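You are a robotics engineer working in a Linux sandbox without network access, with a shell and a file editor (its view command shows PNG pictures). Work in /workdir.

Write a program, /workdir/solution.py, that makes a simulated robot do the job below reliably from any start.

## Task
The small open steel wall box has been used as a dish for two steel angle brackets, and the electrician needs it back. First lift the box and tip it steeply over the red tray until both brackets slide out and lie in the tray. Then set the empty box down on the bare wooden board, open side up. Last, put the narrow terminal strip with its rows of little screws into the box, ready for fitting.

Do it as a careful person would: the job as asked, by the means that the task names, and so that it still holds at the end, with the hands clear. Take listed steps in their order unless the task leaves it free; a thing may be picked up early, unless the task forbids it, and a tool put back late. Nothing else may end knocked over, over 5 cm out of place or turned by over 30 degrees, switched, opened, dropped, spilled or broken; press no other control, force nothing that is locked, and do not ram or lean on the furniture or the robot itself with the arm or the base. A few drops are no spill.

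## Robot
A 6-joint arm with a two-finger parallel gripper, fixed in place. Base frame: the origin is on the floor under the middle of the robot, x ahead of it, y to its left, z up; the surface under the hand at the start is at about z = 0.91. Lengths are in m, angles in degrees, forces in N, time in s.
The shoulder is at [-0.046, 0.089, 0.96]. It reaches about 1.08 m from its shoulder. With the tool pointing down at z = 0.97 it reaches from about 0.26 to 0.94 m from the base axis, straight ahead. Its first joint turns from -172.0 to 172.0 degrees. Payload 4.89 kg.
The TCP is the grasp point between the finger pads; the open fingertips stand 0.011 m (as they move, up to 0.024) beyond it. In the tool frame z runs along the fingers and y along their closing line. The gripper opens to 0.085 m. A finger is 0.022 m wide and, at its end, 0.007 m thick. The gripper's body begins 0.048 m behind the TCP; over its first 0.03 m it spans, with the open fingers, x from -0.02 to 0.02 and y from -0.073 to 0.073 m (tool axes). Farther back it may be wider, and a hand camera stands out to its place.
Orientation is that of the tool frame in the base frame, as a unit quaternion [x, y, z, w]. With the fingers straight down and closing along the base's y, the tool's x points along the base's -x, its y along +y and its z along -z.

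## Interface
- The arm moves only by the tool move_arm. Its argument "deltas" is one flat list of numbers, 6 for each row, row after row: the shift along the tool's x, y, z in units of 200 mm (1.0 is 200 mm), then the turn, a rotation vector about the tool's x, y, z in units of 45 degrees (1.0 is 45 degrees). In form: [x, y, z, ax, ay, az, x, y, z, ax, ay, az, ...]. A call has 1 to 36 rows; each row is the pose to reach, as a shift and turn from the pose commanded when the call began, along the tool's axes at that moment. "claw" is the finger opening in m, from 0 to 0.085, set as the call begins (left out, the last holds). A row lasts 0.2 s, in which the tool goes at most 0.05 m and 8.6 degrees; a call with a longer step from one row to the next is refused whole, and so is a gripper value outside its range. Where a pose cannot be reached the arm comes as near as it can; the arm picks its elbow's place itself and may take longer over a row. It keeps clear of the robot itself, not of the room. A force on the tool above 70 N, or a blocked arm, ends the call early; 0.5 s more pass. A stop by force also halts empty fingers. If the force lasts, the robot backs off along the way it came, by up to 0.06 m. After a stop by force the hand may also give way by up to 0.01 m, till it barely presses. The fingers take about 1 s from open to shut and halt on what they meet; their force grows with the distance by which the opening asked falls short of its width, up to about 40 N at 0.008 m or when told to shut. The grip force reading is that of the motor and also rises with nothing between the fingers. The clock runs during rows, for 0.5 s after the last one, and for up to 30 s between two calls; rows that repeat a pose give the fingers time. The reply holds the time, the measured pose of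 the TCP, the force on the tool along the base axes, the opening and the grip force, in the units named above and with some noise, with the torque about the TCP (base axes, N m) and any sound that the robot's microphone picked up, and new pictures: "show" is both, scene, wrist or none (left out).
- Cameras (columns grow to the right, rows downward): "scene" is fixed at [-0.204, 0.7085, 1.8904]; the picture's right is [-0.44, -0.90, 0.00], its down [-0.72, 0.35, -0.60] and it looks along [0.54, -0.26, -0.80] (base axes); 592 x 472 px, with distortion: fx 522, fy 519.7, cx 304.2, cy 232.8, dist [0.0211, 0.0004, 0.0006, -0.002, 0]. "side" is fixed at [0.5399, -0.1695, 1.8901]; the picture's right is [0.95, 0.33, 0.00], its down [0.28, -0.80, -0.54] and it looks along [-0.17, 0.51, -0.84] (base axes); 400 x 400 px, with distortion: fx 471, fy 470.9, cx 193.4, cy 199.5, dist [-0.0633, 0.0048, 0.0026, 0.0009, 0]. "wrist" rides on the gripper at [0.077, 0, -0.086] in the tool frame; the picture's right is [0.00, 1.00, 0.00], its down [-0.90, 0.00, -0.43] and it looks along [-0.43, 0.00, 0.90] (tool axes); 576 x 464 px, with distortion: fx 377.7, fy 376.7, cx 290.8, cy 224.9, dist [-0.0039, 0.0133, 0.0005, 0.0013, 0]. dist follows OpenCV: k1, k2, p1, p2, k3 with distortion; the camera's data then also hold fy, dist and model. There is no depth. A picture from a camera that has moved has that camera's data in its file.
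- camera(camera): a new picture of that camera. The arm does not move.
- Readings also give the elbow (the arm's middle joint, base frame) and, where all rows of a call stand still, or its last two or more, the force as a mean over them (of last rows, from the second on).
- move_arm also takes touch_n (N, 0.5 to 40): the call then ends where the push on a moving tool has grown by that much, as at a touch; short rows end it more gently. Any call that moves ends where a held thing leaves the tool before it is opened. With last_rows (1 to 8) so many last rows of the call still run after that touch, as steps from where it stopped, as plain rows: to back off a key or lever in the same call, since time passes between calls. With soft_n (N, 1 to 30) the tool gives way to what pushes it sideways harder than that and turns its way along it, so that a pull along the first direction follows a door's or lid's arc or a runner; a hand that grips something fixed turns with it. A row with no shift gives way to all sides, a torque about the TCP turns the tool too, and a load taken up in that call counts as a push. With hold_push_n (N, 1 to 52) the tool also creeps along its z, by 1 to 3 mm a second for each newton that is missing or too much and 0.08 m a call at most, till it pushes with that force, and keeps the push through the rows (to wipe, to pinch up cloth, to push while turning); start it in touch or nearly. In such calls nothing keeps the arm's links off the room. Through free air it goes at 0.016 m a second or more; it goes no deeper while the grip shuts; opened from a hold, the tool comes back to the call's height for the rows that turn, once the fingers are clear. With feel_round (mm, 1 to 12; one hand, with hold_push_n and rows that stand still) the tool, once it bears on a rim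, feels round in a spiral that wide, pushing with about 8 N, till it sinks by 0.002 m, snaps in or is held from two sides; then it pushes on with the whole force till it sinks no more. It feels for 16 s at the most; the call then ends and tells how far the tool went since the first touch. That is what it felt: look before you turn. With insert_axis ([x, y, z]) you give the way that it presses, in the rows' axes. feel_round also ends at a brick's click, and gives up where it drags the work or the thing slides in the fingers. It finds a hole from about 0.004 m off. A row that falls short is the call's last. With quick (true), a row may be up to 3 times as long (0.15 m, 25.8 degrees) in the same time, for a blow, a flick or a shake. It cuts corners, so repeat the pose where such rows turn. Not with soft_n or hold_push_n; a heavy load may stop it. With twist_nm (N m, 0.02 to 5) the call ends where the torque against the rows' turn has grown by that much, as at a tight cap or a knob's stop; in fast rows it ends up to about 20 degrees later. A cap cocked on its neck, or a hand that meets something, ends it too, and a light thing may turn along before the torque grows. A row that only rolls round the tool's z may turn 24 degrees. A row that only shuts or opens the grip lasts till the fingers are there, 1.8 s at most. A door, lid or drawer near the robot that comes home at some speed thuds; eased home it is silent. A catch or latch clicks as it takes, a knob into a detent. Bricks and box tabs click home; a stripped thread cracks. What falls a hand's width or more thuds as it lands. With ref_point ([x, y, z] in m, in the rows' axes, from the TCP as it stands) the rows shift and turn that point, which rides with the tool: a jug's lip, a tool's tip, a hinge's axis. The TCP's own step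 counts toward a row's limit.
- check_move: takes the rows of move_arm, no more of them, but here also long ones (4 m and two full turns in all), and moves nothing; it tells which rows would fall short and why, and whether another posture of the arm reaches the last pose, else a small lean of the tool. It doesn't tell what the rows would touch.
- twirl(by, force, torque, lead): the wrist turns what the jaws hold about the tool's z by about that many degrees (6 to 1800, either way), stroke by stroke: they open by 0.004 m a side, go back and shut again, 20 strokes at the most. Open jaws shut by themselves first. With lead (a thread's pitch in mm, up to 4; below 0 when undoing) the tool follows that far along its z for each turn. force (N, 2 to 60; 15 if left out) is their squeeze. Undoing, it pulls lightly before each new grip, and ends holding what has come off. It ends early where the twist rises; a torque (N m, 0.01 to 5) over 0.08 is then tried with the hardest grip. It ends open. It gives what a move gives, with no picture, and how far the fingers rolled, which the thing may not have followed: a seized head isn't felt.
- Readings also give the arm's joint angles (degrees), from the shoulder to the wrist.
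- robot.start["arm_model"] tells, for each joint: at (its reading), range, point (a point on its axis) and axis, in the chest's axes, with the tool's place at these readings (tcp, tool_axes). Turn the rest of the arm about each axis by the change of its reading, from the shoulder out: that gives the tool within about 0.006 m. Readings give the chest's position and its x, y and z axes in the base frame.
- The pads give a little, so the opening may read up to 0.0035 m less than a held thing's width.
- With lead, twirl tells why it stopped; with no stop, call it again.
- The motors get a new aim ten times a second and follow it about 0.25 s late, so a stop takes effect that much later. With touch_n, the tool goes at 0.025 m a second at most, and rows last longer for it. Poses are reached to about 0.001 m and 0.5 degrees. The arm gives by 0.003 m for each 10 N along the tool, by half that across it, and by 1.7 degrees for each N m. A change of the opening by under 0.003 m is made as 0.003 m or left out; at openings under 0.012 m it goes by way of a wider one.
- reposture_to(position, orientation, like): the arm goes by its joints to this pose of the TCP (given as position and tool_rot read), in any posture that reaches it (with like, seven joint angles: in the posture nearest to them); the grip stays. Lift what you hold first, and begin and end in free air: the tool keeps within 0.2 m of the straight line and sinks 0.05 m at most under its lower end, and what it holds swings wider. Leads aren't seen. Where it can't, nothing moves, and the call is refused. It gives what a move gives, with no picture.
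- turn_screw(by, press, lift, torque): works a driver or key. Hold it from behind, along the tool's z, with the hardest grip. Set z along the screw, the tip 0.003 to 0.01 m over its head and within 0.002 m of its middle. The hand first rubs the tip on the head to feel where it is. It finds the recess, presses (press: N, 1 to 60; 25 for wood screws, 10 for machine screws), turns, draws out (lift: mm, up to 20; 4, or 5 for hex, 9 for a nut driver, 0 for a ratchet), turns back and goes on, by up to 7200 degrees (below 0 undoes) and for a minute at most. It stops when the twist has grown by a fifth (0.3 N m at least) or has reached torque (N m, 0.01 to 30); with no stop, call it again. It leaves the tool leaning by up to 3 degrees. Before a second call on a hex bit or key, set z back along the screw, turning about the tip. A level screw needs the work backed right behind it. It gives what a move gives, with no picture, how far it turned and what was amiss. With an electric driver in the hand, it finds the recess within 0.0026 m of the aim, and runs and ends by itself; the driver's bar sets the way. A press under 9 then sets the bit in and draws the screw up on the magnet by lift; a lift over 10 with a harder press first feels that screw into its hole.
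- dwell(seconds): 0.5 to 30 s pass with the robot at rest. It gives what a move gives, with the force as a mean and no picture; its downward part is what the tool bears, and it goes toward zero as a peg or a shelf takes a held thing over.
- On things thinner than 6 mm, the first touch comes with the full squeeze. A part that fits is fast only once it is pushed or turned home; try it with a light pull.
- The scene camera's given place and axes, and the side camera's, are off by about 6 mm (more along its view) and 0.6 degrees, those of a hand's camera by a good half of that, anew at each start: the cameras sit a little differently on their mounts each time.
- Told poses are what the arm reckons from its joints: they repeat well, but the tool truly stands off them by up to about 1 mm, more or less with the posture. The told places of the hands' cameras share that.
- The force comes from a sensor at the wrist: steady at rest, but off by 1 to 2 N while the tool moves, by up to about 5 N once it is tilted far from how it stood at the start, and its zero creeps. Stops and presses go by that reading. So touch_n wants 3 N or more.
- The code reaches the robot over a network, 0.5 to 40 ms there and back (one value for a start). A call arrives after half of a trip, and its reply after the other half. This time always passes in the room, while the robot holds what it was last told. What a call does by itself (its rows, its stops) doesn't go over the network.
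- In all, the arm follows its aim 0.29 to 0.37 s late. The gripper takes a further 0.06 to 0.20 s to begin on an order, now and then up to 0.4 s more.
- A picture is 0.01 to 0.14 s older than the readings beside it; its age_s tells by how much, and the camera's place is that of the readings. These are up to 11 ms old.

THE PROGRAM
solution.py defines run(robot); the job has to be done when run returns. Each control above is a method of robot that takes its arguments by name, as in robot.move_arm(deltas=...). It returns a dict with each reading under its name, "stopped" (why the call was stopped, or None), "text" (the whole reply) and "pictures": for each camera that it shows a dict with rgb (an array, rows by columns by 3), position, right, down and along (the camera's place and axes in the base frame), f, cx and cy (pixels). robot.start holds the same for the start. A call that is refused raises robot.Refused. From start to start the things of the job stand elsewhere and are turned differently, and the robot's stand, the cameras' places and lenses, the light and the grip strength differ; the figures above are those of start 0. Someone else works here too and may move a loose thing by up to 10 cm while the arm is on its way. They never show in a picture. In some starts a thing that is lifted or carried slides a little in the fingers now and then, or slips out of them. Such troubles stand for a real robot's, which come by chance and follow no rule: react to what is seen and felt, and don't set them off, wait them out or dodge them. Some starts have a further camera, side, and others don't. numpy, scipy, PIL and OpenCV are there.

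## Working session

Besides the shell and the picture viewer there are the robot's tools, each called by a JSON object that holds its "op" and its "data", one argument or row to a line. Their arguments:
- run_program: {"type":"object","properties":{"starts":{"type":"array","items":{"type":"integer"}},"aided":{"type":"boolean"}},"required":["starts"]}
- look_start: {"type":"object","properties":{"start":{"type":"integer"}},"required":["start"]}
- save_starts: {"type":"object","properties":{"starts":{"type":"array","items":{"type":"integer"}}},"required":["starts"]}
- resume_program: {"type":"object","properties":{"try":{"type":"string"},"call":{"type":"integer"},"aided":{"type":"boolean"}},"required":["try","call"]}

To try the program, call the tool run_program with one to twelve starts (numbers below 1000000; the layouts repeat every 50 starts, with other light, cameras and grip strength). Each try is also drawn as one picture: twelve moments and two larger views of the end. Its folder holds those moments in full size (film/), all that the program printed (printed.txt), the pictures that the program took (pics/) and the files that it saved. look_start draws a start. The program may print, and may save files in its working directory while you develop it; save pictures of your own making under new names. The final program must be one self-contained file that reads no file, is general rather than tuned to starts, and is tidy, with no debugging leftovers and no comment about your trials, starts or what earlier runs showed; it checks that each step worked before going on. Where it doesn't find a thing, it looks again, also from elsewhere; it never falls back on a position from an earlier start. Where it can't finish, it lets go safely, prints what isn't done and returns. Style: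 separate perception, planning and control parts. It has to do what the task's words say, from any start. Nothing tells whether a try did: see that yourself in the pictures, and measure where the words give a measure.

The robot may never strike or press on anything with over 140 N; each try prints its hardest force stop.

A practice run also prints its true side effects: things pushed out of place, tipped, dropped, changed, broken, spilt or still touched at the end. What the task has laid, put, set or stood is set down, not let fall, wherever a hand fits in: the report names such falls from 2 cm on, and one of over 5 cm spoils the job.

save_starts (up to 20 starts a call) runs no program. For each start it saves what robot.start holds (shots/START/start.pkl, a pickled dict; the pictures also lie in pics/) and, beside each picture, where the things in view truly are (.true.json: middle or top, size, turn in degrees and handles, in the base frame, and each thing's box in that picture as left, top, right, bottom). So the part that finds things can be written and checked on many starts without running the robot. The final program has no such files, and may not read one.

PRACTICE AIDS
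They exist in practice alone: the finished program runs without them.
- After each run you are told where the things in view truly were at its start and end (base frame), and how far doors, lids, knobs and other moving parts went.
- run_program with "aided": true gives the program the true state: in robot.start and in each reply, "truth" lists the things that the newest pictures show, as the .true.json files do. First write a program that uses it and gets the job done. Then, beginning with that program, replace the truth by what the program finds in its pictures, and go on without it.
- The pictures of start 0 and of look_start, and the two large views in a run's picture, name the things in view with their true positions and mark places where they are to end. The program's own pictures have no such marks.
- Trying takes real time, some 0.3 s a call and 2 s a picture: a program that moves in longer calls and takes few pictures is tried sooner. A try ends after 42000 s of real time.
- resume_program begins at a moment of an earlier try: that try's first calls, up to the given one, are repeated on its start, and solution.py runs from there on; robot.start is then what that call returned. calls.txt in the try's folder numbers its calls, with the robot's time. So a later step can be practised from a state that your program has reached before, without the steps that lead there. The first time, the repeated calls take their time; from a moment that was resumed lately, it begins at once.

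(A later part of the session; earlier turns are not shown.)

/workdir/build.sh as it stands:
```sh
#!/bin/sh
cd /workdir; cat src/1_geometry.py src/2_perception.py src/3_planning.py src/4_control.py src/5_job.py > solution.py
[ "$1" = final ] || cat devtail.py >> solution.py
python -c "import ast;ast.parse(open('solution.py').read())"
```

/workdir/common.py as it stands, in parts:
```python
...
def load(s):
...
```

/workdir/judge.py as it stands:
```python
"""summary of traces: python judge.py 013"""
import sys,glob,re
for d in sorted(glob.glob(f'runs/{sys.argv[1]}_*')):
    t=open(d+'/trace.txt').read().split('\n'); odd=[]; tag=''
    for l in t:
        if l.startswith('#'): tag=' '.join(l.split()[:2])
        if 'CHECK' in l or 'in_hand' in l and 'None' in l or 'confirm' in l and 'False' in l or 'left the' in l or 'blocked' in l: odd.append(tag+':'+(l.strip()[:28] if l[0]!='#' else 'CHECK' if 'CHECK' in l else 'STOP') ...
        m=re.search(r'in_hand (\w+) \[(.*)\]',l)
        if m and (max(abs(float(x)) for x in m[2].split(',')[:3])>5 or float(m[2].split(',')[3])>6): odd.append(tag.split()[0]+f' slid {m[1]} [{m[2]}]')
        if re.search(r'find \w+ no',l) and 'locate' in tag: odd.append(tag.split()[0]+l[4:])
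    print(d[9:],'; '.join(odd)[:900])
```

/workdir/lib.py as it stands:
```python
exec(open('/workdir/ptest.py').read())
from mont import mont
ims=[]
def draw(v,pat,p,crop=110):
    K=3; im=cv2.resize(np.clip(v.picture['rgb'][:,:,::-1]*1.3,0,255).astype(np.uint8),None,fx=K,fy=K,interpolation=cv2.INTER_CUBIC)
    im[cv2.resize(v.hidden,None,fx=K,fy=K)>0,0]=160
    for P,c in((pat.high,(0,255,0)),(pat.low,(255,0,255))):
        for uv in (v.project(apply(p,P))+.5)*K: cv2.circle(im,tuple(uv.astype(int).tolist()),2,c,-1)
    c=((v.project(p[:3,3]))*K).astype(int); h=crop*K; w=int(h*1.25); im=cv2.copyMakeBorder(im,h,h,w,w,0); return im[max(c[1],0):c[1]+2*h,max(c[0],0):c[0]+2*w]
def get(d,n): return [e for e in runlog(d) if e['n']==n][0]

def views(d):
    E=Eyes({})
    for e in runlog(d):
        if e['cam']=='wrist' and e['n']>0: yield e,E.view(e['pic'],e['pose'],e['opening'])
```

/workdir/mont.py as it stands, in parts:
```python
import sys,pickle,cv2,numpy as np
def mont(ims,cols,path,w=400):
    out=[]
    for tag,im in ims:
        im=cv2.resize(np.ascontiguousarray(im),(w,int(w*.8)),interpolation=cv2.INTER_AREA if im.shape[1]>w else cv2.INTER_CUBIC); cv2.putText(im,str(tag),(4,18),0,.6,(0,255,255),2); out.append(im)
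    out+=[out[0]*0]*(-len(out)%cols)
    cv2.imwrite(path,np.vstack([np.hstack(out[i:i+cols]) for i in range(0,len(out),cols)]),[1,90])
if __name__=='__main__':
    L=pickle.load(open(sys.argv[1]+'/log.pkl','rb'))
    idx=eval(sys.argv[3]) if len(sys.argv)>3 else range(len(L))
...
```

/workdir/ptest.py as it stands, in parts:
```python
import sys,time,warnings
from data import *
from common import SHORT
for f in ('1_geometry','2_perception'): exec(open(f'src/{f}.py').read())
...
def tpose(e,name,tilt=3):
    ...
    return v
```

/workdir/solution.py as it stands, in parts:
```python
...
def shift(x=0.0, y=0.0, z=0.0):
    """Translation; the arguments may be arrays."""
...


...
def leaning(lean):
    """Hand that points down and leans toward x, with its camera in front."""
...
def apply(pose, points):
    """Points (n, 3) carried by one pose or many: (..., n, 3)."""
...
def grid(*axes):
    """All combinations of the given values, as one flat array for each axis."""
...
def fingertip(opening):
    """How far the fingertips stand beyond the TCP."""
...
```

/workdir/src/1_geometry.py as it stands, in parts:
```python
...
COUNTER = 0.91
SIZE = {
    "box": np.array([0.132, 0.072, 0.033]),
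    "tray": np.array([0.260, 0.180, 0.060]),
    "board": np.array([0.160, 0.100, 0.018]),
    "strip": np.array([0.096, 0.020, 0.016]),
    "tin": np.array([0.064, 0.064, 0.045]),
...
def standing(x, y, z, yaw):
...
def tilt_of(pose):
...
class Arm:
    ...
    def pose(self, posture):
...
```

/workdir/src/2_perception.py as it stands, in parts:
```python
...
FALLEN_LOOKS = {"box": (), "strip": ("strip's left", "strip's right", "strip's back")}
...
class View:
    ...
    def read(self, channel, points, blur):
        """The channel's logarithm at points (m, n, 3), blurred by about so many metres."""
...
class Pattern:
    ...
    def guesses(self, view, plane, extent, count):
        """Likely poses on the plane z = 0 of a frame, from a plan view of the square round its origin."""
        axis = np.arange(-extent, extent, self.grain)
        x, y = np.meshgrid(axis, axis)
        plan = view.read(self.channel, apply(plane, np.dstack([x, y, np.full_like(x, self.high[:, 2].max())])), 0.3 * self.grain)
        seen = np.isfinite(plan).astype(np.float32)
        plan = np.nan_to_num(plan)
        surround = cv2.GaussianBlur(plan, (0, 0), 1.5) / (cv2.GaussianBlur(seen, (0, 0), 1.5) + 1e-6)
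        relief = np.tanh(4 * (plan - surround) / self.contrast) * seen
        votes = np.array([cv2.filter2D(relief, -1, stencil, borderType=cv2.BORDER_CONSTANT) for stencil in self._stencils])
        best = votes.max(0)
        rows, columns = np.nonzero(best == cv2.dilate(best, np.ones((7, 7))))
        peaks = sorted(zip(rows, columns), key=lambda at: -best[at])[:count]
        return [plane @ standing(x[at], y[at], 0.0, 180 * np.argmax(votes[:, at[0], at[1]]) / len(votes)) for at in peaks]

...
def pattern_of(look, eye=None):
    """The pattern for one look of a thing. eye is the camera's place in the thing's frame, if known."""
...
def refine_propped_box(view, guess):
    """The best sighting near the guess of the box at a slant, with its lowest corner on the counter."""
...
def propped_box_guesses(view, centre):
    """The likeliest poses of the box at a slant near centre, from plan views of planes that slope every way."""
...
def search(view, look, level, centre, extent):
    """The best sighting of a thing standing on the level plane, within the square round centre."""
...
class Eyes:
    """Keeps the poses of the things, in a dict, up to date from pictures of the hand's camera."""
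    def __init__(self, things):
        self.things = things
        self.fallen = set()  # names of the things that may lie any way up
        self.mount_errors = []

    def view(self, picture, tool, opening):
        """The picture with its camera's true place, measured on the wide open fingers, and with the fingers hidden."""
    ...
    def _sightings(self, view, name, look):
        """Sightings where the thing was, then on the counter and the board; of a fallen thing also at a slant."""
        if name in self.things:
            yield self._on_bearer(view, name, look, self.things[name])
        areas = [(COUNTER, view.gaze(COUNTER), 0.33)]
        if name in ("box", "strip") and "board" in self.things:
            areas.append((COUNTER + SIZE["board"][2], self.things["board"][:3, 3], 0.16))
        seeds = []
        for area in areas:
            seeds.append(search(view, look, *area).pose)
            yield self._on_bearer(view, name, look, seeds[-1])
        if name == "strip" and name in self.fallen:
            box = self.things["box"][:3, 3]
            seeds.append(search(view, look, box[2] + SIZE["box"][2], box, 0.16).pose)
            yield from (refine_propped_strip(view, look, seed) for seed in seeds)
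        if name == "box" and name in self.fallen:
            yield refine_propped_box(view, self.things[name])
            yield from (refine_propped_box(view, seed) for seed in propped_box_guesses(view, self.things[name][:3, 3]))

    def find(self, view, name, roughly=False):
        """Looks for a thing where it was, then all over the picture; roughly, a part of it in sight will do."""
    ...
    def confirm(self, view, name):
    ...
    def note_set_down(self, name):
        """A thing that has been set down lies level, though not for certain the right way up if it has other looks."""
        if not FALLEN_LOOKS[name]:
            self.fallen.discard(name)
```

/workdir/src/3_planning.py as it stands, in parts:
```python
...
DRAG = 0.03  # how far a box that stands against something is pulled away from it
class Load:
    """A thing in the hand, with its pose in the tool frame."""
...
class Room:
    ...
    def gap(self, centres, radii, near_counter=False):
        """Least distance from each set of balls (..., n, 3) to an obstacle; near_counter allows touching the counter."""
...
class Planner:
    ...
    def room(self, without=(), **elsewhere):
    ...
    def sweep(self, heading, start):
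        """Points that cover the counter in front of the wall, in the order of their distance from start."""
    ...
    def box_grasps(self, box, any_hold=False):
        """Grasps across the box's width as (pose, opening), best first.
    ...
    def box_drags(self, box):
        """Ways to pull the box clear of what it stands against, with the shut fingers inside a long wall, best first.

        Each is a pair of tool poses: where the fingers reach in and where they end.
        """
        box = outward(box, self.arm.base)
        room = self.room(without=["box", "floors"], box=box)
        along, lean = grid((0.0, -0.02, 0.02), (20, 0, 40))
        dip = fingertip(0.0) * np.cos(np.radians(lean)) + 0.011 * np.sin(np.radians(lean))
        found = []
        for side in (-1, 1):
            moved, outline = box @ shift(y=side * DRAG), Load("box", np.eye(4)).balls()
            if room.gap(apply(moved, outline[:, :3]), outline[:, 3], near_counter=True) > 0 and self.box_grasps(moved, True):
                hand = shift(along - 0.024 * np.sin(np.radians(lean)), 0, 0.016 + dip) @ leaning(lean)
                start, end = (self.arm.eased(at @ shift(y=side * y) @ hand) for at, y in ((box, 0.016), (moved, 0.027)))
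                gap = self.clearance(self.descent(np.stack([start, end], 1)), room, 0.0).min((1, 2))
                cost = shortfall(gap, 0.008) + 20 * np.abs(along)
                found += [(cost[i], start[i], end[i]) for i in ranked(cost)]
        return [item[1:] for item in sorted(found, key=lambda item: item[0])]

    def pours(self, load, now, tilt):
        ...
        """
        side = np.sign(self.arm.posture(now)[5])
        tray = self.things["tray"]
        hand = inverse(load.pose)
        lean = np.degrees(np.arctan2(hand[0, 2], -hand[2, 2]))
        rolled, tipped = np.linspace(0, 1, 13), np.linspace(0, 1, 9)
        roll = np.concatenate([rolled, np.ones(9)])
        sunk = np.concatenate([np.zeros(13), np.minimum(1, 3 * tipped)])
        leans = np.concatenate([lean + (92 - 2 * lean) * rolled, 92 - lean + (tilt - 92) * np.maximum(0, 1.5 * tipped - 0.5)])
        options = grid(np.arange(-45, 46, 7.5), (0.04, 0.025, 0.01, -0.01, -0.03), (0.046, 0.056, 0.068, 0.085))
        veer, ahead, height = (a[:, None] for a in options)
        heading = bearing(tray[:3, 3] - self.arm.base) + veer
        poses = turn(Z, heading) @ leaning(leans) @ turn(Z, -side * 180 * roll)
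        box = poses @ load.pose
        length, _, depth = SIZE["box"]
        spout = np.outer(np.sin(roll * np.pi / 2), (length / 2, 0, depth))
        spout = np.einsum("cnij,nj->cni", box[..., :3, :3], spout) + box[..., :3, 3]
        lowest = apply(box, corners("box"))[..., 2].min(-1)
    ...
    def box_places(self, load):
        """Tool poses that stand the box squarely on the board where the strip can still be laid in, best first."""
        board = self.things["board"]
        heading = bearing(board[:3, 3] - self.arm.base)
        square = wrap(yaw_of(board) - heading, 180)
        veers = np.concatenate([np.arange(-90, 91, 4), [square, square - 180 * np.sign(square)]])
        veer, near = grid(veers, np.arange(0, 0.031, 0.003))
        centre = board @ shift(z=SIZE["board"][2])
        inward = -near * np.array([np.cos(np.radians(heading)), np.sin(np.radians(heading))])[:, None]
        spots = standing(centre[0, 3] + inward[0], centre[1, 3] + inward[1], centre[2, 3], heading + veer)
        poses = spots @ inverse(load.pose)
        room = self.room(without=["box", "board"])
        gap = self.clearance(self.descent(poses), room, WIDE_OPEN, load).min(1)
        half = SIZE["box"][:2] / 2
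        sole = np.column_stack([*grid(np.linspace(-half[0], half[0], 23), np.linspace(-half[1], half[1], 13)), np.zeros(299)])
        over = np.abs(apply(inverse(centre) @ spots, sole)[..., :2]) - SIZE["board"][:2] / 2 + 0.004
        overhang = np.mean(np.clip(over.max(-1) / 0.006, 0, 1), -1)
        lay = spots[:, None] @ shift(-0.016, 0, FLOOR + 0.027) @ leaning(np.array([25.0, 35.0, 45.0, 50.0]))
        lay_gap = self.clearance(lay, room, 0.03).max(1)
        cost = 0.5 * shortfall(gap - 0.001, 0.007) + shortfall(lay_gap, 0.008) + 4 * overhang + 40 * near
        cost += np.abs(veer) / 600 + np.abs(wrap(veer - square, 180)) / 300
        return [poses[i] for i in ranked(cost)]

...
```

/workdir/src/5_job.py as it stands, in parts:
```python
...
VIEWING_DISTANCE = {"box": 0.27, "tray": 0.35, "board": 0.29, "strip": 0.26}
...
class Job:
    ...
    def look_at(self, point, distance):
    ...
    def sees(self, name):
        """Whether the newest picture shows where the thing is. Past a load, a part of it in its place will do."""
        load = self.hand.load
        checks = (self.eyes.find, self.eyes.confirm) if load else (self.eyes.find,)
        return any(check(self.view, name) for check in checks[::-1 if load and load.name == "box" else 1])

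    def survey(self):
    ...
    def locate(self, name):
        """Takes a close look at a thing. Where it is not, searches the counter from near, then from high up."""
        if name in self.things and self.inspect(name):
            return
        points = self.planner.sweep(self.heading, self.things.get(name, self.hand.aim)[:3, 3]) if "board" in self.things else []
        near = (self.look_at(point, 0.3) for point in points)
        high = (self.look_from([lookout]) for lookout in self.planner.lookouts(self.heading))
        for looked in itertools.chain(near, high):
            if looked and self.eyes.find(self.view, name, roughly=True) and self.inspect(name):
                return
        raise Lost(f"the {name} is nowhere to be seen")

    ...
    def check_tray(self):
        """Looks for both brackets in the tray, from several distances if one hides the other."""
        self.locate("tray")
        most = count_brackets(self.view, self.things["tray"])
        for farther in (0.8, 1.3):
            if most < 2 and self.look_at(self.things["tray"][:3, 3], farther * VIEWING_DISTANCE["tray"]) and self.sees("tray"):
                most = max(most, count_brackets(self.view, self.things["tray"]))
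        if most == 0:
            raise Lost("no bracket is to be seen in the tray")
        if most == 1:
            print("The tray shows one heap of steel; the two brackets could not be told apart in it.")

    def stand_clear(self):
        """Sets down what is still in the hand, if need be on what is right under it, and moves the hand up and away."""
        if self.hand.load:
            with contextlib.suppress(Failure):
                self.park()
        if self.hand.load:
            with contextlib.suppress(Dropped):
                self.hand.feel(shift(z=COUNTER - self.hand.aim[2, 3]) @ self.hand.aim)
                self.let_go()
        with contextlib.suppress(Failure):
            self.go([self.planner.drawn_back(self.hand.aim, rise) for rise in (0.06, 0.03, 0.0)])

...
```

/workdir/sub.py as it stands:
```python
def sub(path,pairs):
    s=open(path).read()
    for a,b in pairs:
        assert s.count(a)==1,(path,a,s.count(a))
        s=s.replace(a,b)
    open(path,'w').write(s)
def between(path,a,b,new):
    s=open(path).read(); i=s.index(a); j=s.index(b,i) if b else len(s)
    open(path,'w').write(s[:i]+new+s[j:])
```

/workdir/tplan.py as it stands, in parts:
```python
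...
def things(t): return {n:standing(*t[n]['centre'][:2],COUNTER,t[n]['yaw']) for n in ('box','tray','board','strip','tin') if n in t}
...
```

```bash
cd /workdir && PYTHONPATH=. python - <<'E'
from sub import *
sub('src/2_perception.py',[
('''            yield refine_propped_box(view, self.things[name])
            yield from (refine_propped_box(view, seed) for seed in propped_box_guesses(view, self.things[name][:3, 3]))
''','''            box = self.things[name]
            yield search(view, look, COUNTER + SIZE["tray"][2], box[:3, 3], 0.16)  # perched on the tray's rim
            yield from (refine_propped_box(view, seed) for seed in [box, *propped_box_guesses(view, box[:3, 3])])
''')])
E
cat > t44.py <<'E'
from lib import *
import json
for d,n0 in (('027_start79',0),('026_start77',0),('026_start78',0),('027_start81',1),('027_start82',1)):
    L=list(views('runs/'+d)); tr=open(f'runs/{d}/printed.txt').read().split('from ')[1+n0]
    at=np.array([float(x) for x in tr[1:tr.index(']')].split()]); k=0
    for e,v in L:
        T=[t for t in e['truth'] if 'box' in t['name']]
        if T and (T[0].get('tilt',0)>80 or T[0]['centre'][2]>.98) and 'take_box/locate/inspect' in e['tag'] and e['opening']>.08:
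            E=Eyes(dict(box=standing(*at[:2],.91,0))); E.fallen.add('box'); t=time.process_time()
            S=list(E._sightings(v,'box','box')); b=max(S,key=lambda s:s.match*(s.share>.5))
            print(d,e['n'],T[0]['centre'],f"best {b.match:.2f} {b.share:.2f}",(b.pose@[0,0,.0165,1])[:3]*1000,f"{tilt_of(b.pose):.0f} t={time.process_time()-t:.0f}")
            if k==0: ims.append((f"{d} {e['n']} {b.match:.2f}",draw(v,pattern_of('box'),b.pose,150)))
            k+=1
            if k==2: break
mont(ims,3,'v/a.jpg',520)
E
python t44.py
```

```text
027_start79 40 [0.528, 0.593, 0.986] best 0.99 1.00 [527.9 592.2 986.5] 0 t=9
027_start79 43 [0.528, 0.593, 0.986] best 0.97 1.00 [527.5 591.6 986.5] 0 t=9
026_start77 41 [0.382, 0.679, 0.946] best 0.31 0.74 [292.8 760.1 986.5] 0 t=9
026_start77 44 [0.382, 0.679, 0.946] best 0.39 1.00 [338.  705.4 949.4] 26 t=9
026_start78 56 [0.382, -0.354, 0.946] best 0.46 1.00 [ 382.2 -338.1  945.6] 15 t=9
026_start78 59 [0.382, -0.354, 0.946] best 0.58 0.70 [ 248.2 -199.9  926.5] 0 t=9
027_start81 65 [0.482, 0.848, 0.946] best 0.50 1.00 [413.2 917.4 974. ] 44 t=9
027_start81 68 [0.482, 0.848, 0.946] best 0.48 1.00 [380.2 898.1 969.5] 43 t=9
027_start82 83 [0.45, 0.798, 0.946] best 0.55 0.72 [344.6 776.1 965.3] 36 t=9
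027_start82 86 [0.45, 0.798, 0.946] best 0.40 0.93 [336.4 775.2 961.9] 31 t=9
```

View /workdir/v/a.jpg

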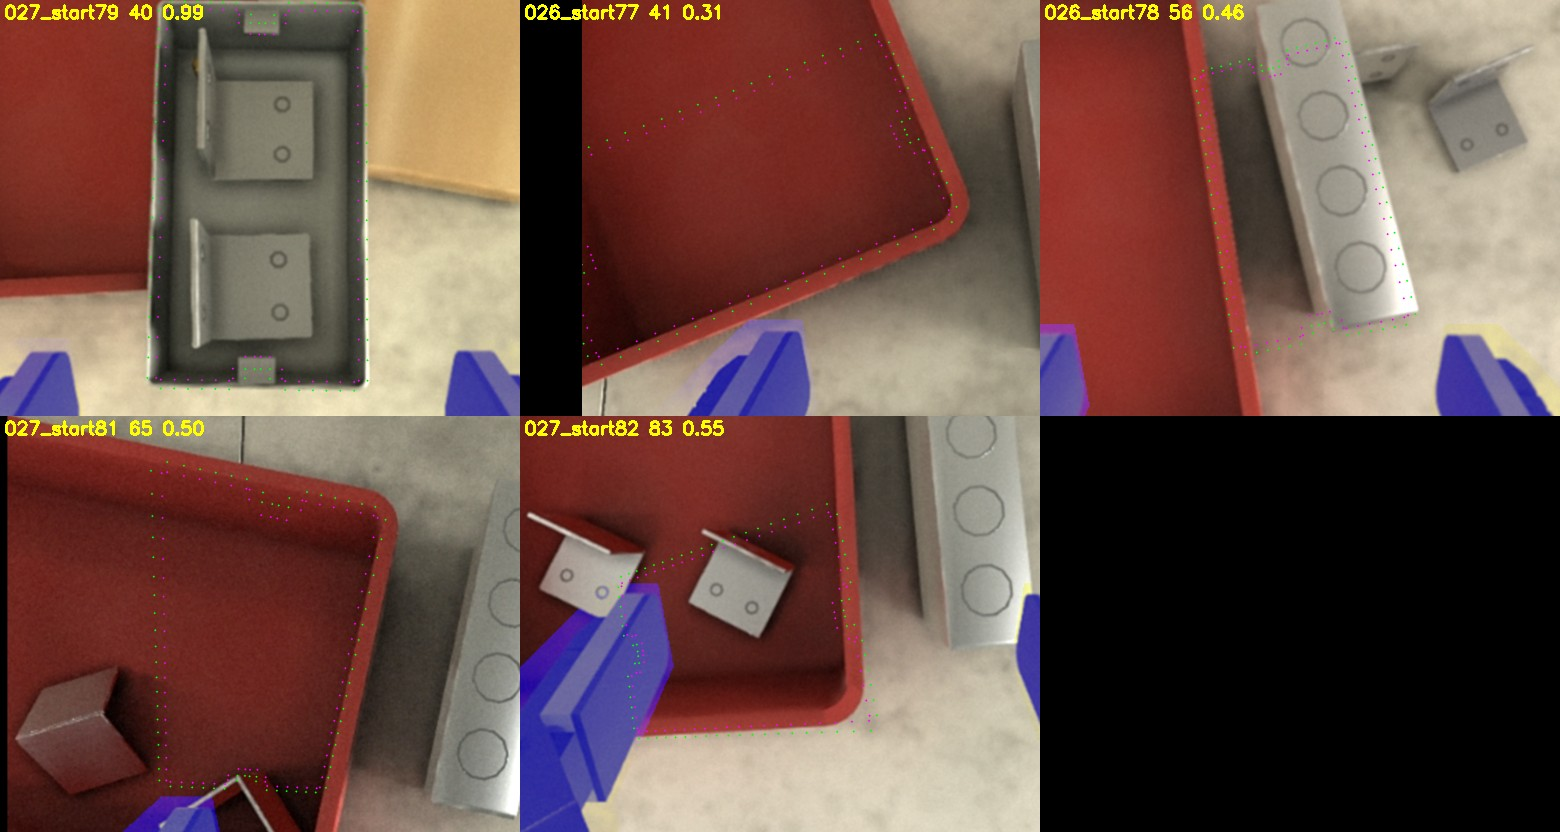

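```bash
cd /workdir && grep -h "drag_box" runs/027_start68/trace.txt runs/027_start69/trace.txt | cut -c1-190; ./build.sh
```

```text
#47 empty_box/take_box/drag_box t=64.0 cpu=14 p=[0.5502, -0.2366, 1.0629] op=0.0 F=[-0.6, -0.4, 1.4] {'claw': 0.0}  
#49 empty_box/take_box/drag_box/go t=70.4 cpu=15 p=[0.5599, -0.2686, 1.0312] op=0.0 F=[-0.8, -0.2, 0.5]   
#50 empty_box/take_box/drag_box/go t=76.7 cpu=15 p=[0.567, -0.2983, 1.002] op=0.0 F=[-0.5, -0.1, 0.1]   
#51 empty_box/take_box/drag_box t=80.0 cpu=15 p=[0.5674, -0.2989, 0.9527] op=0.0 F=[-0.6, -0.6, 0.2] {'touch_n': 3.0}  
#52 empty_box/take_box/drag_box t=83.0 cpu=15 p=[0.5351, -0.3222, 0.9522] op=0.0 F=[1.0, 0.3, 0.5] {'touch_n': 8.0}  
#53 empty_box/take_box/drag_box t=84.5 cpu=15 p=[0.5352, -0.3231, 1.002] op=0.0 F=[-0.4, -0.5, -0.6]   
#95 stand_box/take_box/drag_box t=170.8 cpu=33 p=[0.4895, 0.7477, 1.0633] op=0.0 F=[1.3, 0.4, -0.4] {'claw': 0.0}  
#97 stand_box/take_box/drag_box/go t=172.6 cpu=33 p=[0.5552, 0.7964, 1.0021] op=0.0 F=[0.6, 0.0, 0.2]   
#98 stand_box/take_box/drag_box t=175.9 cpu=33 p=[0.5546, 0.7951, 0.9523] op=0.0 F=[0.6, 0.3, -0.2] {'touch_n': 3.0}  
#99 stand_box/take_box/drag_box t=178.8 cpu=33 p=[0.591, 0.7764, 0.9526] op=0.0 F=[0.6, 0.2, -0.1] {'touch_n': 8.0}  
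#100 stand_box/take_box/drag_box t=180.3 cpu=33 p=[0.5908, 0.7763, 1.002] op=0.0 F=[0.6, -0.2, -0.2]   
```

{"op": "run_program", "data": {
  "starts": [180,181,182,183,184,185,186,187,188,189,200,201]
}}

```text
start 180: the program ran to its end; ended at 132 s after 71 calls; force stops 0; side effects: none; picture: runs/028_start180/film.png
truly, at the start (base frame, m): double back box middle [0.641, -0.02, 0.926], turned 0.0 degrees; odds tray middle [0.765, 0.281, 0.94], turned -149.0 degrees; angle bracket middle [0.611, -0.02, 0.934], turned 0.0 degrees; angle bracket middle [0.671, -0.02, 0.934], turned 0.0 degrees; bare skirting sample middle [0.961, -0.113, 0.919], turned 79.0 degrees; terminal strip middle [0.612, -0.196, 0.918], turned 65.0 degrees
truly, at the end (base frame, m): double back box middle [0.949, -0.114, 0.944], turned -81.0 degrees; odds tray middle [0.762, 0.28, 0.94], turned -149.0 degrees; angle bracket middle [0.705, 0.266, 0.934], turned 170.0 degrees; angle bracket middle [0.786, 0.258, 0.934], turned 163.0 degrees; bare skirting sample middle [0.961, -0.113, 0.919], turned 79.0 degrees; terminal strip middle [0.948, -0.116, 0.94], turned 99.0 degrees; far top drawer middle [0.687, 0.033, 0.759], slid to 0.0 (shut 0.0, open 0.42)
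truly, parts that move: far top drawer slides from 0 (shut) to 420 (open) mm: 0 at the start, 0 to 0 on the way, 0 at the end; far middle drawer slides from 0 (shut) to 420 (open) mm: 0 at the start, 0 to 0 on the way, 0 at the end; oven mode dial turns from 0 (shut) to 270 (open) degrees: 0 at the start, 0 to 0 on the way, 0 at the end

start 181: the program ran to its end; ended at 149 s after 75 calls; force stops 0; side effects: none; picture: runs/028_start181/film.png
truly, at the start (base frame, m): double back box middle [0.41, 0.694, 0.926], turned 45.0 degrees; odds tray middle [0.311, 0.892, 0.94], turned 135.0 degrees; angle bracket middle [0.388, 0.672, 0.934], turned 45.0 degrees; angle bracket middle [0.431, 0.715, 0.934], turned 45.0 degrees; bare skirting sample middle [0.6, 0.771, 0.919], turned 46.0 degrees; terminal strip middle [0.578, 0.425, 0.918], turned -172.0 degrees
truly, at the end (base frame, m): double back box middle [0.599, 0.77, 0.944], turned 57.0 degrees; odds tray middle [0.309, 0.89, 0.94], turned 135.0 degrees; angle bracket middle [0.333, 0.814, 0.934], turned -132.0 degrees; angle bracket middle [0.293, 0.893, 0.934], turned -167.0 degrees; bare skirting sample middle [0.6, 0.771, 0.919], turned 46.0 degrees; terminal strip middle [0.599, 0.769, 0.94], turned 57.0 degrees; tin of flux middle [0.643, 0.658, 0.932], turned 45.0 degrees
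truly, parts that move: far top drawer slides from 0 (shut) to 420 (open) mm: 0 at the start, 0 to 0 on the way, 0 at the end; far middle drawer slides from 0 (shut) to 420 (open) mm: 0 at the start, 0 to 0 on the way, 0 at the end; oven mode dial turns from 0 (shut) to 270 (open) degrees: 0 at the start, 0 to 0 on the way, 0 at the end

start 182: the program ran to its end; ended at 147 s after 84 calls; force stops 0; side effects: none; picture: runs/028_start182/film.png
truly, at the start (base frame, m): double back box middle [0.371, 0.484, 0.926], turned 45.0 degrees; odds tray middle [0.331, 0.885, 0.94], turned 70.0 degrees; angle bracket middle [0.349, 0.462, 0.934], turned 45.0 degrees; angle bracket middle [0.392, 0.505, 0.934], turned 45.0 degrees; bare skirting sample middle [0.734, 0.68, 0.919], turned -81.0 degrees; terminal strip middle [0.492, 0.539, 0.918], turned 143.0 degrees
truly, at the end (base frame, m): double back box middle [0.733, 0.677, 0.944], turned 86.0 degrees; odds tray middle [0.331, 0.885, 0.94], turned 70.0 degrees; angle bracket middle [0.327, 0.831, 0.915], turned 121.0 degrees; angle bracket middle [0.305, 0.882, 0.915], turned 101.0 degrees; bare skirting sample middle [0.734, 0.68, 0.919], turned -81.0 degrees; terminal strip middle [0.734, 0.676, 0.94], turned 85.0 degrees; far top drawer middle [0.462, 0.651, 0.759], slid to 0.0 (shut 0.0, open 0.42)
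truly, parts that move: far top drawer slides from 0 (shut) to 420 (open) mm: 0 at the start, 0 to 0 on the way, 0 at the end; oven mode dial turns from 0 (shut) to 270 (open) degrees: 0 at the start, 0 to 0 on the way, 0 at the end; far middle drawer slides from 0 (shut) to 420 (open) mm: 0 at the start, 0 to 0 on the way, 0 at the end

start 183: the program ran to its end; ended at 114 s after 69 calls; force stops 0; side effects: none; picture: runs/028_start183/film.png
truly, at the start (base frame, m): double back box middle [0.535, 0.507, 0.926], turned 45.0 degrees; odds tray middle [0.371, 0.768, 0.94], turned 99.0 degrees; angle bracket middle [0.514, 0.486, 0.934], turned 45.0 degrees; angle bracket middle [0.557, 0.528, 0.934], turned 45.0 degrees; bare skirting sample middle [0.788, 0.66, 0.919], turned -66.0 degrees; terminal strip middle [0.629, 0.496, 0.918], turned 40.0 degrees
truly, at the end (base frame, m): double back box middle [0.779, 0.653, 0.944], turned 96.0 degrees; odds tray middle [0.371, 0.765, 0.94], turned 99.0 degrees; angle bracket middle [0.369, 0.69, 0.934], turned -54.0 degrees; angle bracket middle [0.351, 0.767, 0.934], turned 78.0 degrees; bare skirting sample middle [0.788, 0.66, 0.919], turned -66.0 degrees; terminal strip middle [0.779, 0.653, 0.94], turned 95.0 degrees; far top drawer middle [0.533, 0.58, 0.759], slid to 0.0 (shut 0.0, open 0.42)
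truly, parts that move: far top drawer slides from 0 (shut) to 420 (open) mm: 0 at the start, 0 to 0 on the way, 0 at the end; far middle drawer slides from 0 (shut) to 420 (open) mm: 0 at the start, 0 to 0 on the way, 0 at the end; oven mode dial turns from 0 (shut) to 270 (open) degrees: 0 at the start, 0 to 0 on the way, 0 at the end

start 184: the program ran to its end; ended at 116 s after 70 calls; force stops 0; side effects: none; picture: runs/028_start184/film.png
truly, at the start (base frame, m): double back box middle [0.538, 0.65, 0.926], turned 45.0 degrees; odds tray middle [0.362, 0.773, 0.94], turned 59.0 degrees; angle bracket middle [0.516, 0.629, 0.934], turned 45.0 degrees; angle bracket middle [0.559, 0.672, 0.934], turned 45.0 degrees; bare skirting sample middle [0.592, 0.873, 0.919], turned -42.0 degrees; terminal strip middle [0.61, 0.568, 0.918], turned 38.0 degrees
truly, at the end (base frame, m): double back box middle [0.585, 0.862, 0.944], turned 110.0 degrees; odds tray middle [0.362, 0.773, 0.94], turned 59.0 degrees; angle bracket middle [0.329, 0.679, 0.934], turned 71.0 degrees; angle bracket middle [0.319, 0.742, 0.915], turned 103.0 degrees; bare skirting sample middle [0.592, 0.873, 0.919], turned -42.0 degrees; terminal strip middle [0.586, 0.864, 0.94], turned 108.0 degrees; far top drawer middle [0.462, 0.651, 0.759], slid to 0.0 (shut 0.0, open 0.42)
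truly, parts that move: far top drawer slides from 0 (shut) to 420 (open) mm: 0 at the start, 0 to 0 on the way, 0 at the end; far middle drawer slides from 0 (shut) to 420 (open) mm: 0 at the start, 0 to 0 on the way, 0 at the end; oven mode dial turns from 0 (shut) to 270 (open) degrees: 0 at the start, 0 to 0 on the way, 0 at the end

start 185: the program ran to its end; ended at 123 s after 78 calls; force stops 0; side effects: none; picture: runs/028_start185/film.png
truly, at the start (base frame, m): double back box middle [0.468, 0.581, 0.926], turned 45.0 degrees; odds tray middle [0.299, 0.842, 0.94], turned 48.0 degrees; angle bracket middle [0.447, 0.56, 0.934], turned 45.0 degrees; angle bracket middle [0.489, 0.602, 0.934], turned 45.0 degrees; bare skirting sample middle [0.596, 0.843, 0.919], turned 64.0 degrees; terminal strip middle [0.605, 0.367, 0.918], turned 37.0 degrees
truly, at the end (base frame, m): double back box middle [0.598, 0.846, 0.944], turned 64.0 degrees; odds tray middle [0.299, 0.842, 0.94], turned 48.0 degrees; angle bracket middle [0.302, 0.789, 0.934], turned 138.0 degrees; angle bracket middle [0.263, 0.853, 0.934], turned -44.0 degrees; bare skirting sample middle [0.596, 0.843, 0.919], turned 64.0 degrees; terminal strip middle [0.599, 0.845, 0.94], turned 63.0 degrees
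truly, parts that move: far middle drawer slides from 0 (shut) to 420 (open) mm: 0 at the start, 0 to 0 on the way, 0 at the end

start 186: the program ran to its end; ended at 140 s after 78 calls; force stops 0; side effects: none; picture: runs/028_start186/film.png
truly, at the start (base frame, m): double back box middle [0.613, 0.38, 0.926], turned 0.0 degrees; odds tray middle [0.623, 0.563, 0.94], turned 165.0 degrees; angle bracket middle [0.583, 0.38, 0.934], turned 0.0 degrees; angle bracket middle [0.643, 0.38, 0.934], turned 0.0 degrees; bare skirting sample middle [0.867, 0.332, 0.919], turned -69.0 degrees; terminal strip middle [0.491, 0.233, 0.918], turned -36.0 degrees
truly, at the end (base frame, m): double back box middle [0.856, 0.328, 0.944], turned -51.0 degrees; odds tray middle [0.623, 0.563, 0.94], turned 165.0 degrees; angle bracket middle [0.554, 0.617, 0.934], turned 51.0 degrees; angle bracket middle [0.651, 0.592, 0.915], turned 46.0 degrees; bare skirting sample middle [0.867, 0.332, 0.919], turned -69.0 degrees; terminal strip middle [0.855, 0.327, 0.94], turned -52.0 degrees; far top drawer middle [0.587, 0.433, 0.759], slid to 0.0 (shut 0.0, open 0.42); tin of flux middle [0.753, 0.19, 0.932], turned 0.0 degrees
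truly, parts that move: far top drawer slides from 0 (shut) to 420 (open) mm: 0 at the start, 0 to 0 on the way, 0 at the end; far middle drawer slides from 0 (shut) to 420 (open) mm: 0 at the start, 0 to 0 on the way, 0 at the end; oven mode dial turns from 0 (shut) to 270 (open) degrees: 0 at the start, 0 to 0 on the way, 0 at the end

start 187: the program ran to its end; ended at 125 s after 79 calls; force stops 0; side effects: none; picture: runs/028_start187/film.png
truly, at the start (base frame, m): double back box middle [0.523, 0.565, 0.926], turned 45.0 degrees; odds tray middle [0.439, 0.795, 0.94], turned 157.0 degrees; angle bracket middle [0.501, 0.544, 0.934], turned 45.0 degrees; angle bracket middle [0.544, 0.586, 0.934], turned 45.0 degrees; bare skirting sample middle [0.888, 0.639, 0.919], turned -61.0 degrees; terminal strip middle [0.593, 0.339, 0.918], turned -133.0 degrees
truly, at the end (base frame, m): double back box middle [0.872, 0.624, 0.944], turned 83.0 degrees; odds tray middle [0.439, 0.794, 0.94], turned 157.0 degrees; angle bracket middle [0.456, 0.754, 0.934], turned 41.0 degrees; angle bracket middle [0.484, 0.79, 0.934], turned 59.0 degrees; bare skirting sample middle [0.888, 0.639, 0.919], turned -61.0 degrees; terminal strip middle [0.873, 0.624, 0.94], turned -97.0 degrees; far top drawer middle [0.497, 0.615, 0.759], slid to 0.0 (shut 0.0, open 0.42); tin of flux middle [0.756, 0.529, 0.932], turned 45.0 degrees
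truly, parts that move: far top drawer slides from 0 (shut) to 420 (open) mm: 0 at the start, 0 to 0 on the way, 0 at the end; far middle drawer slides from 0 (shut) to 420 (open) mm: 0 at the start, 0 to 0 on the way, 0 at the end; oven mode dial turns from 0 (shut) to 270 (open) degrees: 0 at the start, 0 to 0 on the way, 0 at the end

start 188: the program ran to its end; ended at 132 s after 71 calls; force stops 0; side effects: none; picture: runs/028_start188/film.png
truly, at the start (base frame, m): double back box middle [0.434, 0.598, 0.926], turned 45.0 degrees; odds tray middle [0.49, 0.894, 0.94], turned -1.0 degrees; angle bracket middle [0.413, 0.577, 0.934], turned 45.0 degrees; angle bracket middle [0.456, 0.619, 0.934], turned 45.0 degrees; bare skirting sample middle [0.723, 0.711, 0.919], turned -32.0 degrees; terminal strip middle [0.583, 0.527, 0.918], turned -53.0 degrees
truly, at the end (base frame, m): double back box middle [0.721, 0.71, 0.944], turned -18.0 degrees; odds tray middle [0.489, 0.89, 0.94], turned 0.0 degrees; angle bracket middle [0.395, 0.895, 0.915], turned -171.0 degrees; angle bracket middle [0.458, 0.886, 0.934], turned 95.0 degrees; bare skirting sample middle [0.723, 0.711, 0.919], turned -32.0 degrees; terminal strip middle [0.722, 0.709, 0.94], turned -15.0 degrees; tin of flux middle [0.668, 0.563, 0.932], turned 45.0 degrees; far top drawer middle [0.568, 0.615, 0.759], slid to 0.0 (shut 0.0, open 0.42)
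truly, parts that move: far top drawer slides from 0 (shut) to 420 (open) mm: 0 at the start, 0 to 0 on the way, 0 at the end; far middle drawer slides from 0 (shut) to 420 (open) mm: 0 at the start, 0 to 0 on the way, 0 at the end; oven mode dial turns from 0 (shut) to 270 (open) degrees: 0 at the start, 0 to 0 on the way, 0 at the end

start 189: the program ran to its end; ended at 149 s after 84 calls; force stops 0; side effects: none; picture: runs/028_start189/film.png
truly, at the start (base frame, m): double back box middle [0.552, 0.409, 0.926], turned 45.0 degrees; odds tray middle [0.519, 0.725, 0.94], turned -28.0 degrees; angle bracket middle [0.531, 0.388, 0.934], turned 45.0 degrees; angle bracket middle [0.573, 0.431, 0.934], turned 45.0 degrees; bare skirting sample middle [0.819, 0.573, 0.919], turned -73.0 degrees; terminal strip middle [0.605, 0.286, 0.918], turned 136.0 degrees
truly, at the end (base frame, m): double back box middle [0.812, 0.566, 0.944], turned 87.0 degrees; odds tray middle [0.518, 0.724, 0.94], turned -28.0 degrees; angle bracket middle [0.49, 0.667, 0.934], turned -128.0 degrees; angle bracket middle [0.581, 0.681, 0.934], turned 43.0 degrees; bare skirting sample middle [0.819, 0.573, 0.919], turned -73.0 degrees; terminal strip middle [0.813, 0.565, 0.94], turned 87.0 degrees; tin of flux middle [0.784, 0.376, 0.932], turned 45.0 degrees
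truly, parts that move: far middle drawer slides from 0 (shut) to 420 (open) mm: 0 at the start, 0 to 0 on the way, 0 at the end

start 200: the program ran to its end; ended at 122 s after 75 calls; force stops 0; side effects: none; picture: runs/028_start200/film.png
truly, at the start (base frame, m): double back box middle [0.465, 0.437, 0.926], turned 45.0 degrees; odds tray middle [0.383, 0.734, 0.94], turned 122.0 degrees; angle bracket middle [0.444, 0.416, 0.934], turned 45.0 degrees; angle bracket middle [0.487, 0.458, 0.934], turned 45.0 degrees; bare skirting sample middle [0.591, 0.595, 0.919], turned -125.0 degrees; terminal strip middle [0.466, 0.124, 0.918], turned 137.0 degrees
truly, at the end (base frame, m): double back box middle [0.593, 0.596, 0.944], turned 55.0 degrees; odds tray middle [0.383, 0.732, 0.94], turned 121.0 degrees; angle bracket middle [0.44, 0.666, 0.934], turned 5.0 degrees; angle bracket middle [0.426, 0.704, 0.935], turned -175.0 degrees; bare skirting sample middle [0.591, 0.595, 0.919], turned -125.0 degrees; terminal strip middle [0.595, 0.596, 0.94], turned 55.0 degrees; far top drawer middle [0.391, 0.438, 0.759], slid to 0.0 (shut 0.0, open 0.42)
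truly, parts that move: far top drawer slides from 0 (shut) to 420 (open) mm: 0 at the start, 0 to 0 on the way, 0 at the end; far middle drawer slides from 0 (shut) to 420 (open) mm: 0 at the start, 0 to 0 on the way, 0 at the end; oven mode dial turns from 0 (shut) to 270 (open) degrees: 0 at the start, 0 to 0 on the way, 0 at the end

start 201: the program ran to its end; ended at 138 s after 74 calls; force stops 0; side effects: none; picture: runs/028_start201/film.png
truly, at the start (base frame, m): double back box middle [0.58, 0.319, 0.926], turned 0.0 degrees; odds tray middle [0.729, 0.479, 0.94], turned -176.0 degrees; angle bracket middle [0.55, 0.319, 0.934], turned 0.0 degrees; angle bracket middle [0.61, 0.319, 0.934], turned 0.0 degrees; bare skirting sample middle [0.899, 0.105, 0.919], turned -91.0 degrees; terminal strip middle [0.579, 0.219, 0.918], turned 136.0 degrees
truly, at the end (base frame, m): double back box middle [0.889, 0.103, 0.944], turned -75.0 degrees; odds tray middle [0.729, 0.479, 0.94], turned -176.0 degrees; angle bracket middle [0.677, 0.531, 0.915], turned 123.0 degrees; angle bracket middle [0.707, 0.498, 0.915], turned 0.0 degrees; bare skirting sample middle [0.899, 0.105, 0.919], turned -91.0 degrees; terminal strip middle [0.889, 0.103, 0.94], turned 105.0 degrees; tin of flux middle [0.72, 0.129, 0.932], turned 0.0 degrees; far top drawer middle [0.687, 0.233, 0.759], slid to 0.0 (shut 0.0, open 0.42)
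truly, parts that move: far top drawer slides from 0 (shut) to 420 (open) mm: 0 at the start, 0 to 0 on the way, 0 at the end; far middle drawer slides from 0 (shut) to 420 (open) mm: 0 at the start, 0 to 0 on the way, 0 at the end
```

```bash
cd /workdir && python judge.py 028 && cat runs/028_*/printed.txt | sort | uniq -c; for d in runs/028_*; do grep -h "stand_box/locate/inspect/look_at/go" $d/trace.txt | sed 's/.*p=\[[^,]*, [^,]*, \([0-9.]*\)\].*/\1/' | tr '\n' ' '; echo -n "| "; done
```

```text
start180 #41 stand_box/put/carry:confirm board False
start181 #45 stand_box/put/carry:confirm board False
start182 #43 stand_box/put/carry:confirm board False; #58 lay_strip/pick/close_on/is_in_reach:in_hand strip None
start183 #39 stand_box/put/carry:confirm board False
start184 #40 stand_box/put/carry:confirm board False
start185 #48 stand_box/put/carry:confirm board False
start186 #34 slid box [10.6, -0.1, -6.7, 4.1]; #37 slid box [-0.3, -0.6, -5.4, 7.6]; #40 stand_box/put/carry:confirm board False; #53 lay_strip/pick:confirm strip False
start187 #46 slid box [5.8, 0.1, -2.0, 1.6]; #49 stand_box/put/carry:confirm board False
start188 #41 stand_box/put/carry:confirm board False
start189 #40 slid box [6.9, -0.3, -5.9, 2.9]; #46 stand_box/put/carry:confirm board False; #59 lay_strip/pick:confirm strip False
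start200 #45 stand_box/put/carry:confirm board False
start201 #38 slid box [14.8, -0.2, 0.3, 3.1]; #44 stand_box/put/carry:confirm board False
1.0383 | 1.0749 | 1.0376 | 1.0394 | 1.0385 | 1.0741 | 1.0396 | 1.0388 | 1.0392 | 1.0394 | 1.0749 | 1.0388 | 
```

View /workdir/runs/028_start187/film.png

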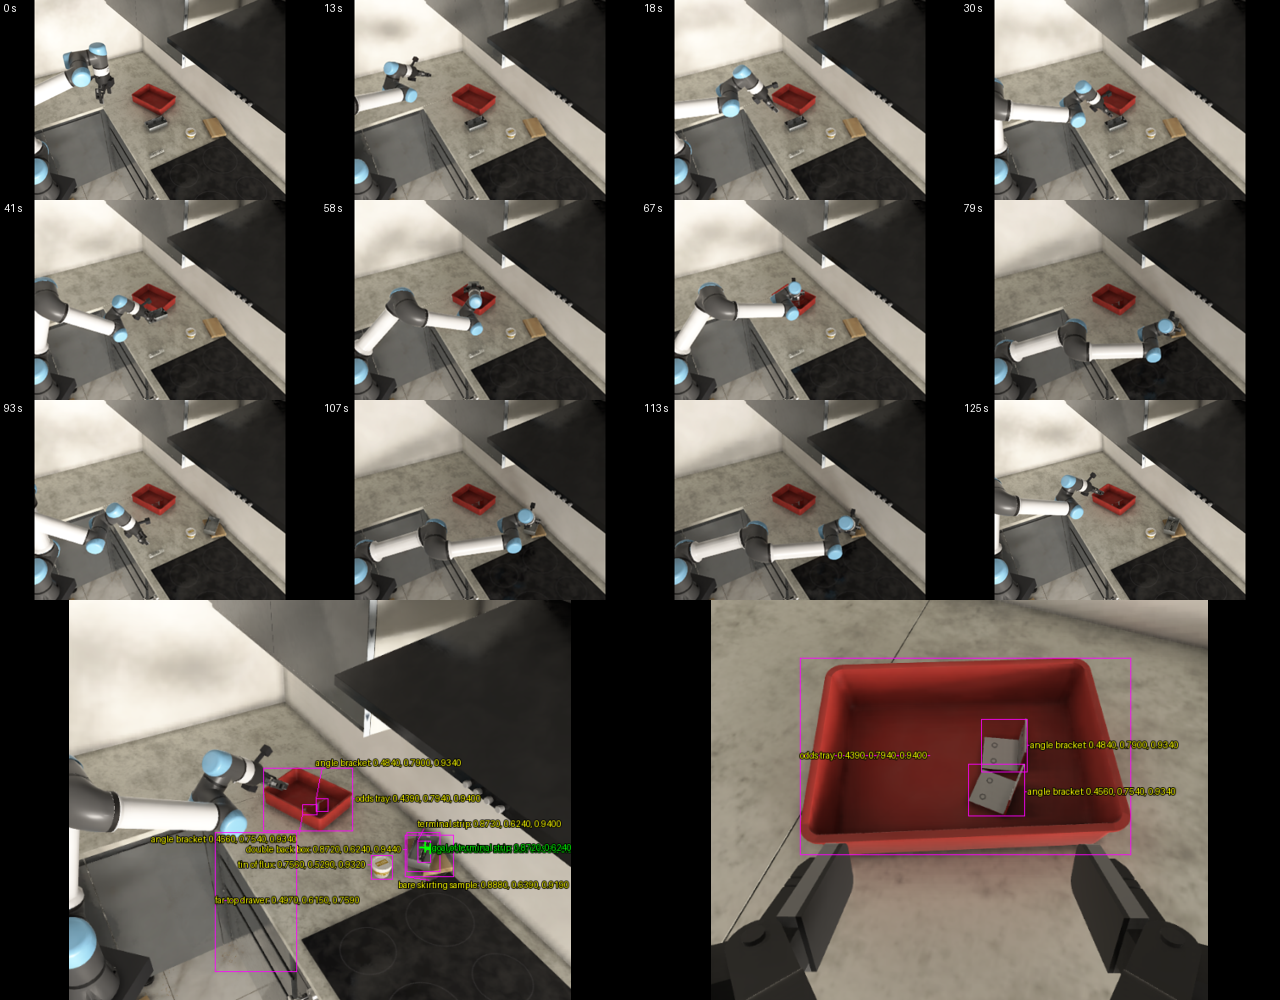

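```bash
cd /workdir && PYTHONPATH=. python - <<'E'
from sub import *
sub('src/5_job.py',[
('''        load = self.hand.load
        checks = (self.eyes.find, self.eyes.confirm) if load else (self.eyes.find,)
        return any(check(self.view, name) for check in checks[::-1 if load and load.name == "box" else 1])
''','''        if self.hand.load is None:
            return self.eyes.find(self.view, name)
        if self.hand.load.name == "box":  # it hides so much that a pose found earlier is the better one
            return self.eyes.confirm(self.view, name) or self.eyes.find(self.view, name)
        return self.eyes.find(self.view, name) or self.eyes.confirm(self.view, name)
'''),
('''            with contextlib.suppress(Dropped):
''','''            with contextlib.suppress(Failure):
'''),
('''        points = self.planner.sweep(self.heading, self.things.get(name, self.hand.aim)[:3, 3]) if "board" in self.things else []
''','''        last_seen = self.things.get(name, self.hand.aim)[:3, 3]
        points = self.planner.sweep(self.heading, last_seen) if "board" in self.things else []
'''),
('''        for farther in (0.8, 1.3):
            if most < 2 and self.look_at(self.things["tray"][:3, 3], farther * VIEWING_DISTANCE["tray"]) and self.sees("tray"):
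''','''        for distance in np.array([0.8, 1.3]) * VIEWING_DISTANCE["tray"]:
            if most < 2 and self.look_at(self.things["tray"][:3, 3], distance) and self.sees("tray"):
'''),
])
sub('src/2_perception.py',[
('''        plan = view.read(self.channel, apply(plane, np.dstack([x, y, np.full_like(x, self.high[:, 2].max())])), 0.3 * self.grain)
''','''        points = apply(plane, np.dstack([x, y, np.full_like(x, self.high[:, 2].max())]))
        plan = view.read(self.channel, points, 0.3 * self.grain)
'''),
('''        """A thing that has been set down lies level, though not for certain the right way up if it has other looks."""
        if not FALLEN_LOOKS[name]:
            self.fallen.discard(name)
''','''        """A box that has been set down stands level again; a strip that once fell may still lie on any side."""
        if name == "box":
            self.fallen.discard(name)
'''),
('''        self.fallen = set()  # names of the things that may lie any way up
''','''        self.fallen = set()  # names of the things that may lie at a slant or another way up
'''),
])
sub('src/3_planning.py',[
('''        room = self.room(without=["box", "floors"], box=box)
        along, lean = grid((0.0, -0.02, 0.02), (20, 0, 40))
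        dip = fingertip(0.0) * np.cos(np.radians(lean)) + 0.011 * np.sin(np.radians(lean))
        found = []
        for side in (-1, 1):
            moved, outline = box @ shift(y=side * DRAG), Load("box", np.eye(4)).balls()
            if room.gap(apply(moved, outline[:, :3]), outline[:, 3], near_counter=True) > 0 and self.box_grasps(moved, True):
                hand = shift(along - 0.024 * np.sin(np.radians(lean)), 0, 0.016 + dip) @ leaning(lean)
''','''        room = self.room(without=["box", "floors"], box=box)
        along, lean = grid((0.0, -0.02, 0.02), (20, 0, 40))
        tip, sine, cosine = fingertip(0.0), np.sin(np.radians(lean)), np.cos(np.radians(lean))
        hand = shift(along - tip * sine, 0, 0.016 + tip * cosine + 0.011 * sine) @ leaning(lean)
        found = []
        for side in (-1, 1):
            moved = box @ shift(y=side * DRAG)
            balls = Load("box", moved).balls()
            if room.gap(balls[:, :3], balls[:, 3], near_counter=True) > 0 and self.box_grasps(moved, any_hold=True):
'''),
])
E
python t42.py; ./build.sh final; python -m pyflakes solution.py 2>&1 | head; awk '{ if (length>125) print FILENAME": "FNR": "length }' solution.py; wc -l solution.py; grep -n "print(\|open(\|truth\|start [0-9]\|trial" solution.py
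python - <<'E'
import ast,re
s=open('/workdir/solution.py').read(); t=ast.parse(s)
names=[n.name for n in ast.walk(t) if isinstance(n,(ast.FunctionDef,ast.ClassDef))]+[x.id for n in t.body if isinstance(n,ast.Assign) for x in ast.walk(n.targets[0]) if isinstance(x,ast.Name)]
print('used once:',[n for n in names if len(re.findall(r'\b'+n+r'\b',s))<2])
E
```

```text
026_start68 0 9 0.28 [(array([ 0.342, -0.   , -0.94 , -0.008, -0.016,  0.042]), array([-0.008, -0.057,  0.042]))]
   in [ 0  7 33]
   by [ 0  0 40]
026_start69 0 6 0.24 [(array([ 0.342, -0.   , -0.94 , -0.008, -0.016,  0.042]), array([-0.008, -0.057,  0.042]))]
   in [ 0  3 37]
   by [ 1  1 38]
python3.13: No module named pyflakes
solution.py: 980: 126
solution.py: 1019: 126
1512 solution.py
1469:            print("The tray shows one heap of steel; the two brackets could not be told apart in it.")
1499:                print(f"Setback while trying to {steps[undone[0]]}: {failure}.")
1507:            print("Not done:", "; ".join(steps[step] for step in undone))
used once: []
```

```bash
cd /workdir && sed -n '980p;1019p' solution.py && PYTHONPATH=. python - <<'E'
from sub import *
sub('src/3_planning.py',[
('''        leans = np.concatenate([lean + (92 - 2 * lean) * rolled, 92 - lean + (tilt - 92) * np.maximum(0, 1.5 * tipped - 0.5)])
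''','''        beyond = (tilt - 92) * np.maximum(0, 1.5 * tipped - 0.5)
        leans = np.concatenate([lean + (92 - 2 * lean) * rolled, 92 - lean + beyond])
'''),
('''        sole = np.column_stack([*grid(np.linspace(-half[0], half[0], 23), np.linspace(-half[1], half[1], 13)), np.zeros(299)])
''','''        sole = np.column_stack(grid(np.linspace(-half[0], half[0], 23), np.linspace(-half[1], half[1], 13), (0,)))
'''),
])
E
./build.sh final; awk '{ if (length>125) print FNR": "length }' solution.py; tail -5 solution.py; md5sum solution.py; cp solution.py final_candidate.py
```

```text
        leans = np.concatenate([lean + (92 - 2 * lean) * rolled, 92 - lean + (tilt - 92) * np.maximum(0, 1.5 * tipped - 0.5)])
        sole = np.column_stack([*grid(np.linspace(-half[0], half[0], 23), np.linspace(-half[1], half[1], 13)), np.zeros(299)])
            self.stand_clear()


def run(robot):
    Job(robot).run()
7737e02d4281e95d51bd91500a248fdf  solution.py
```

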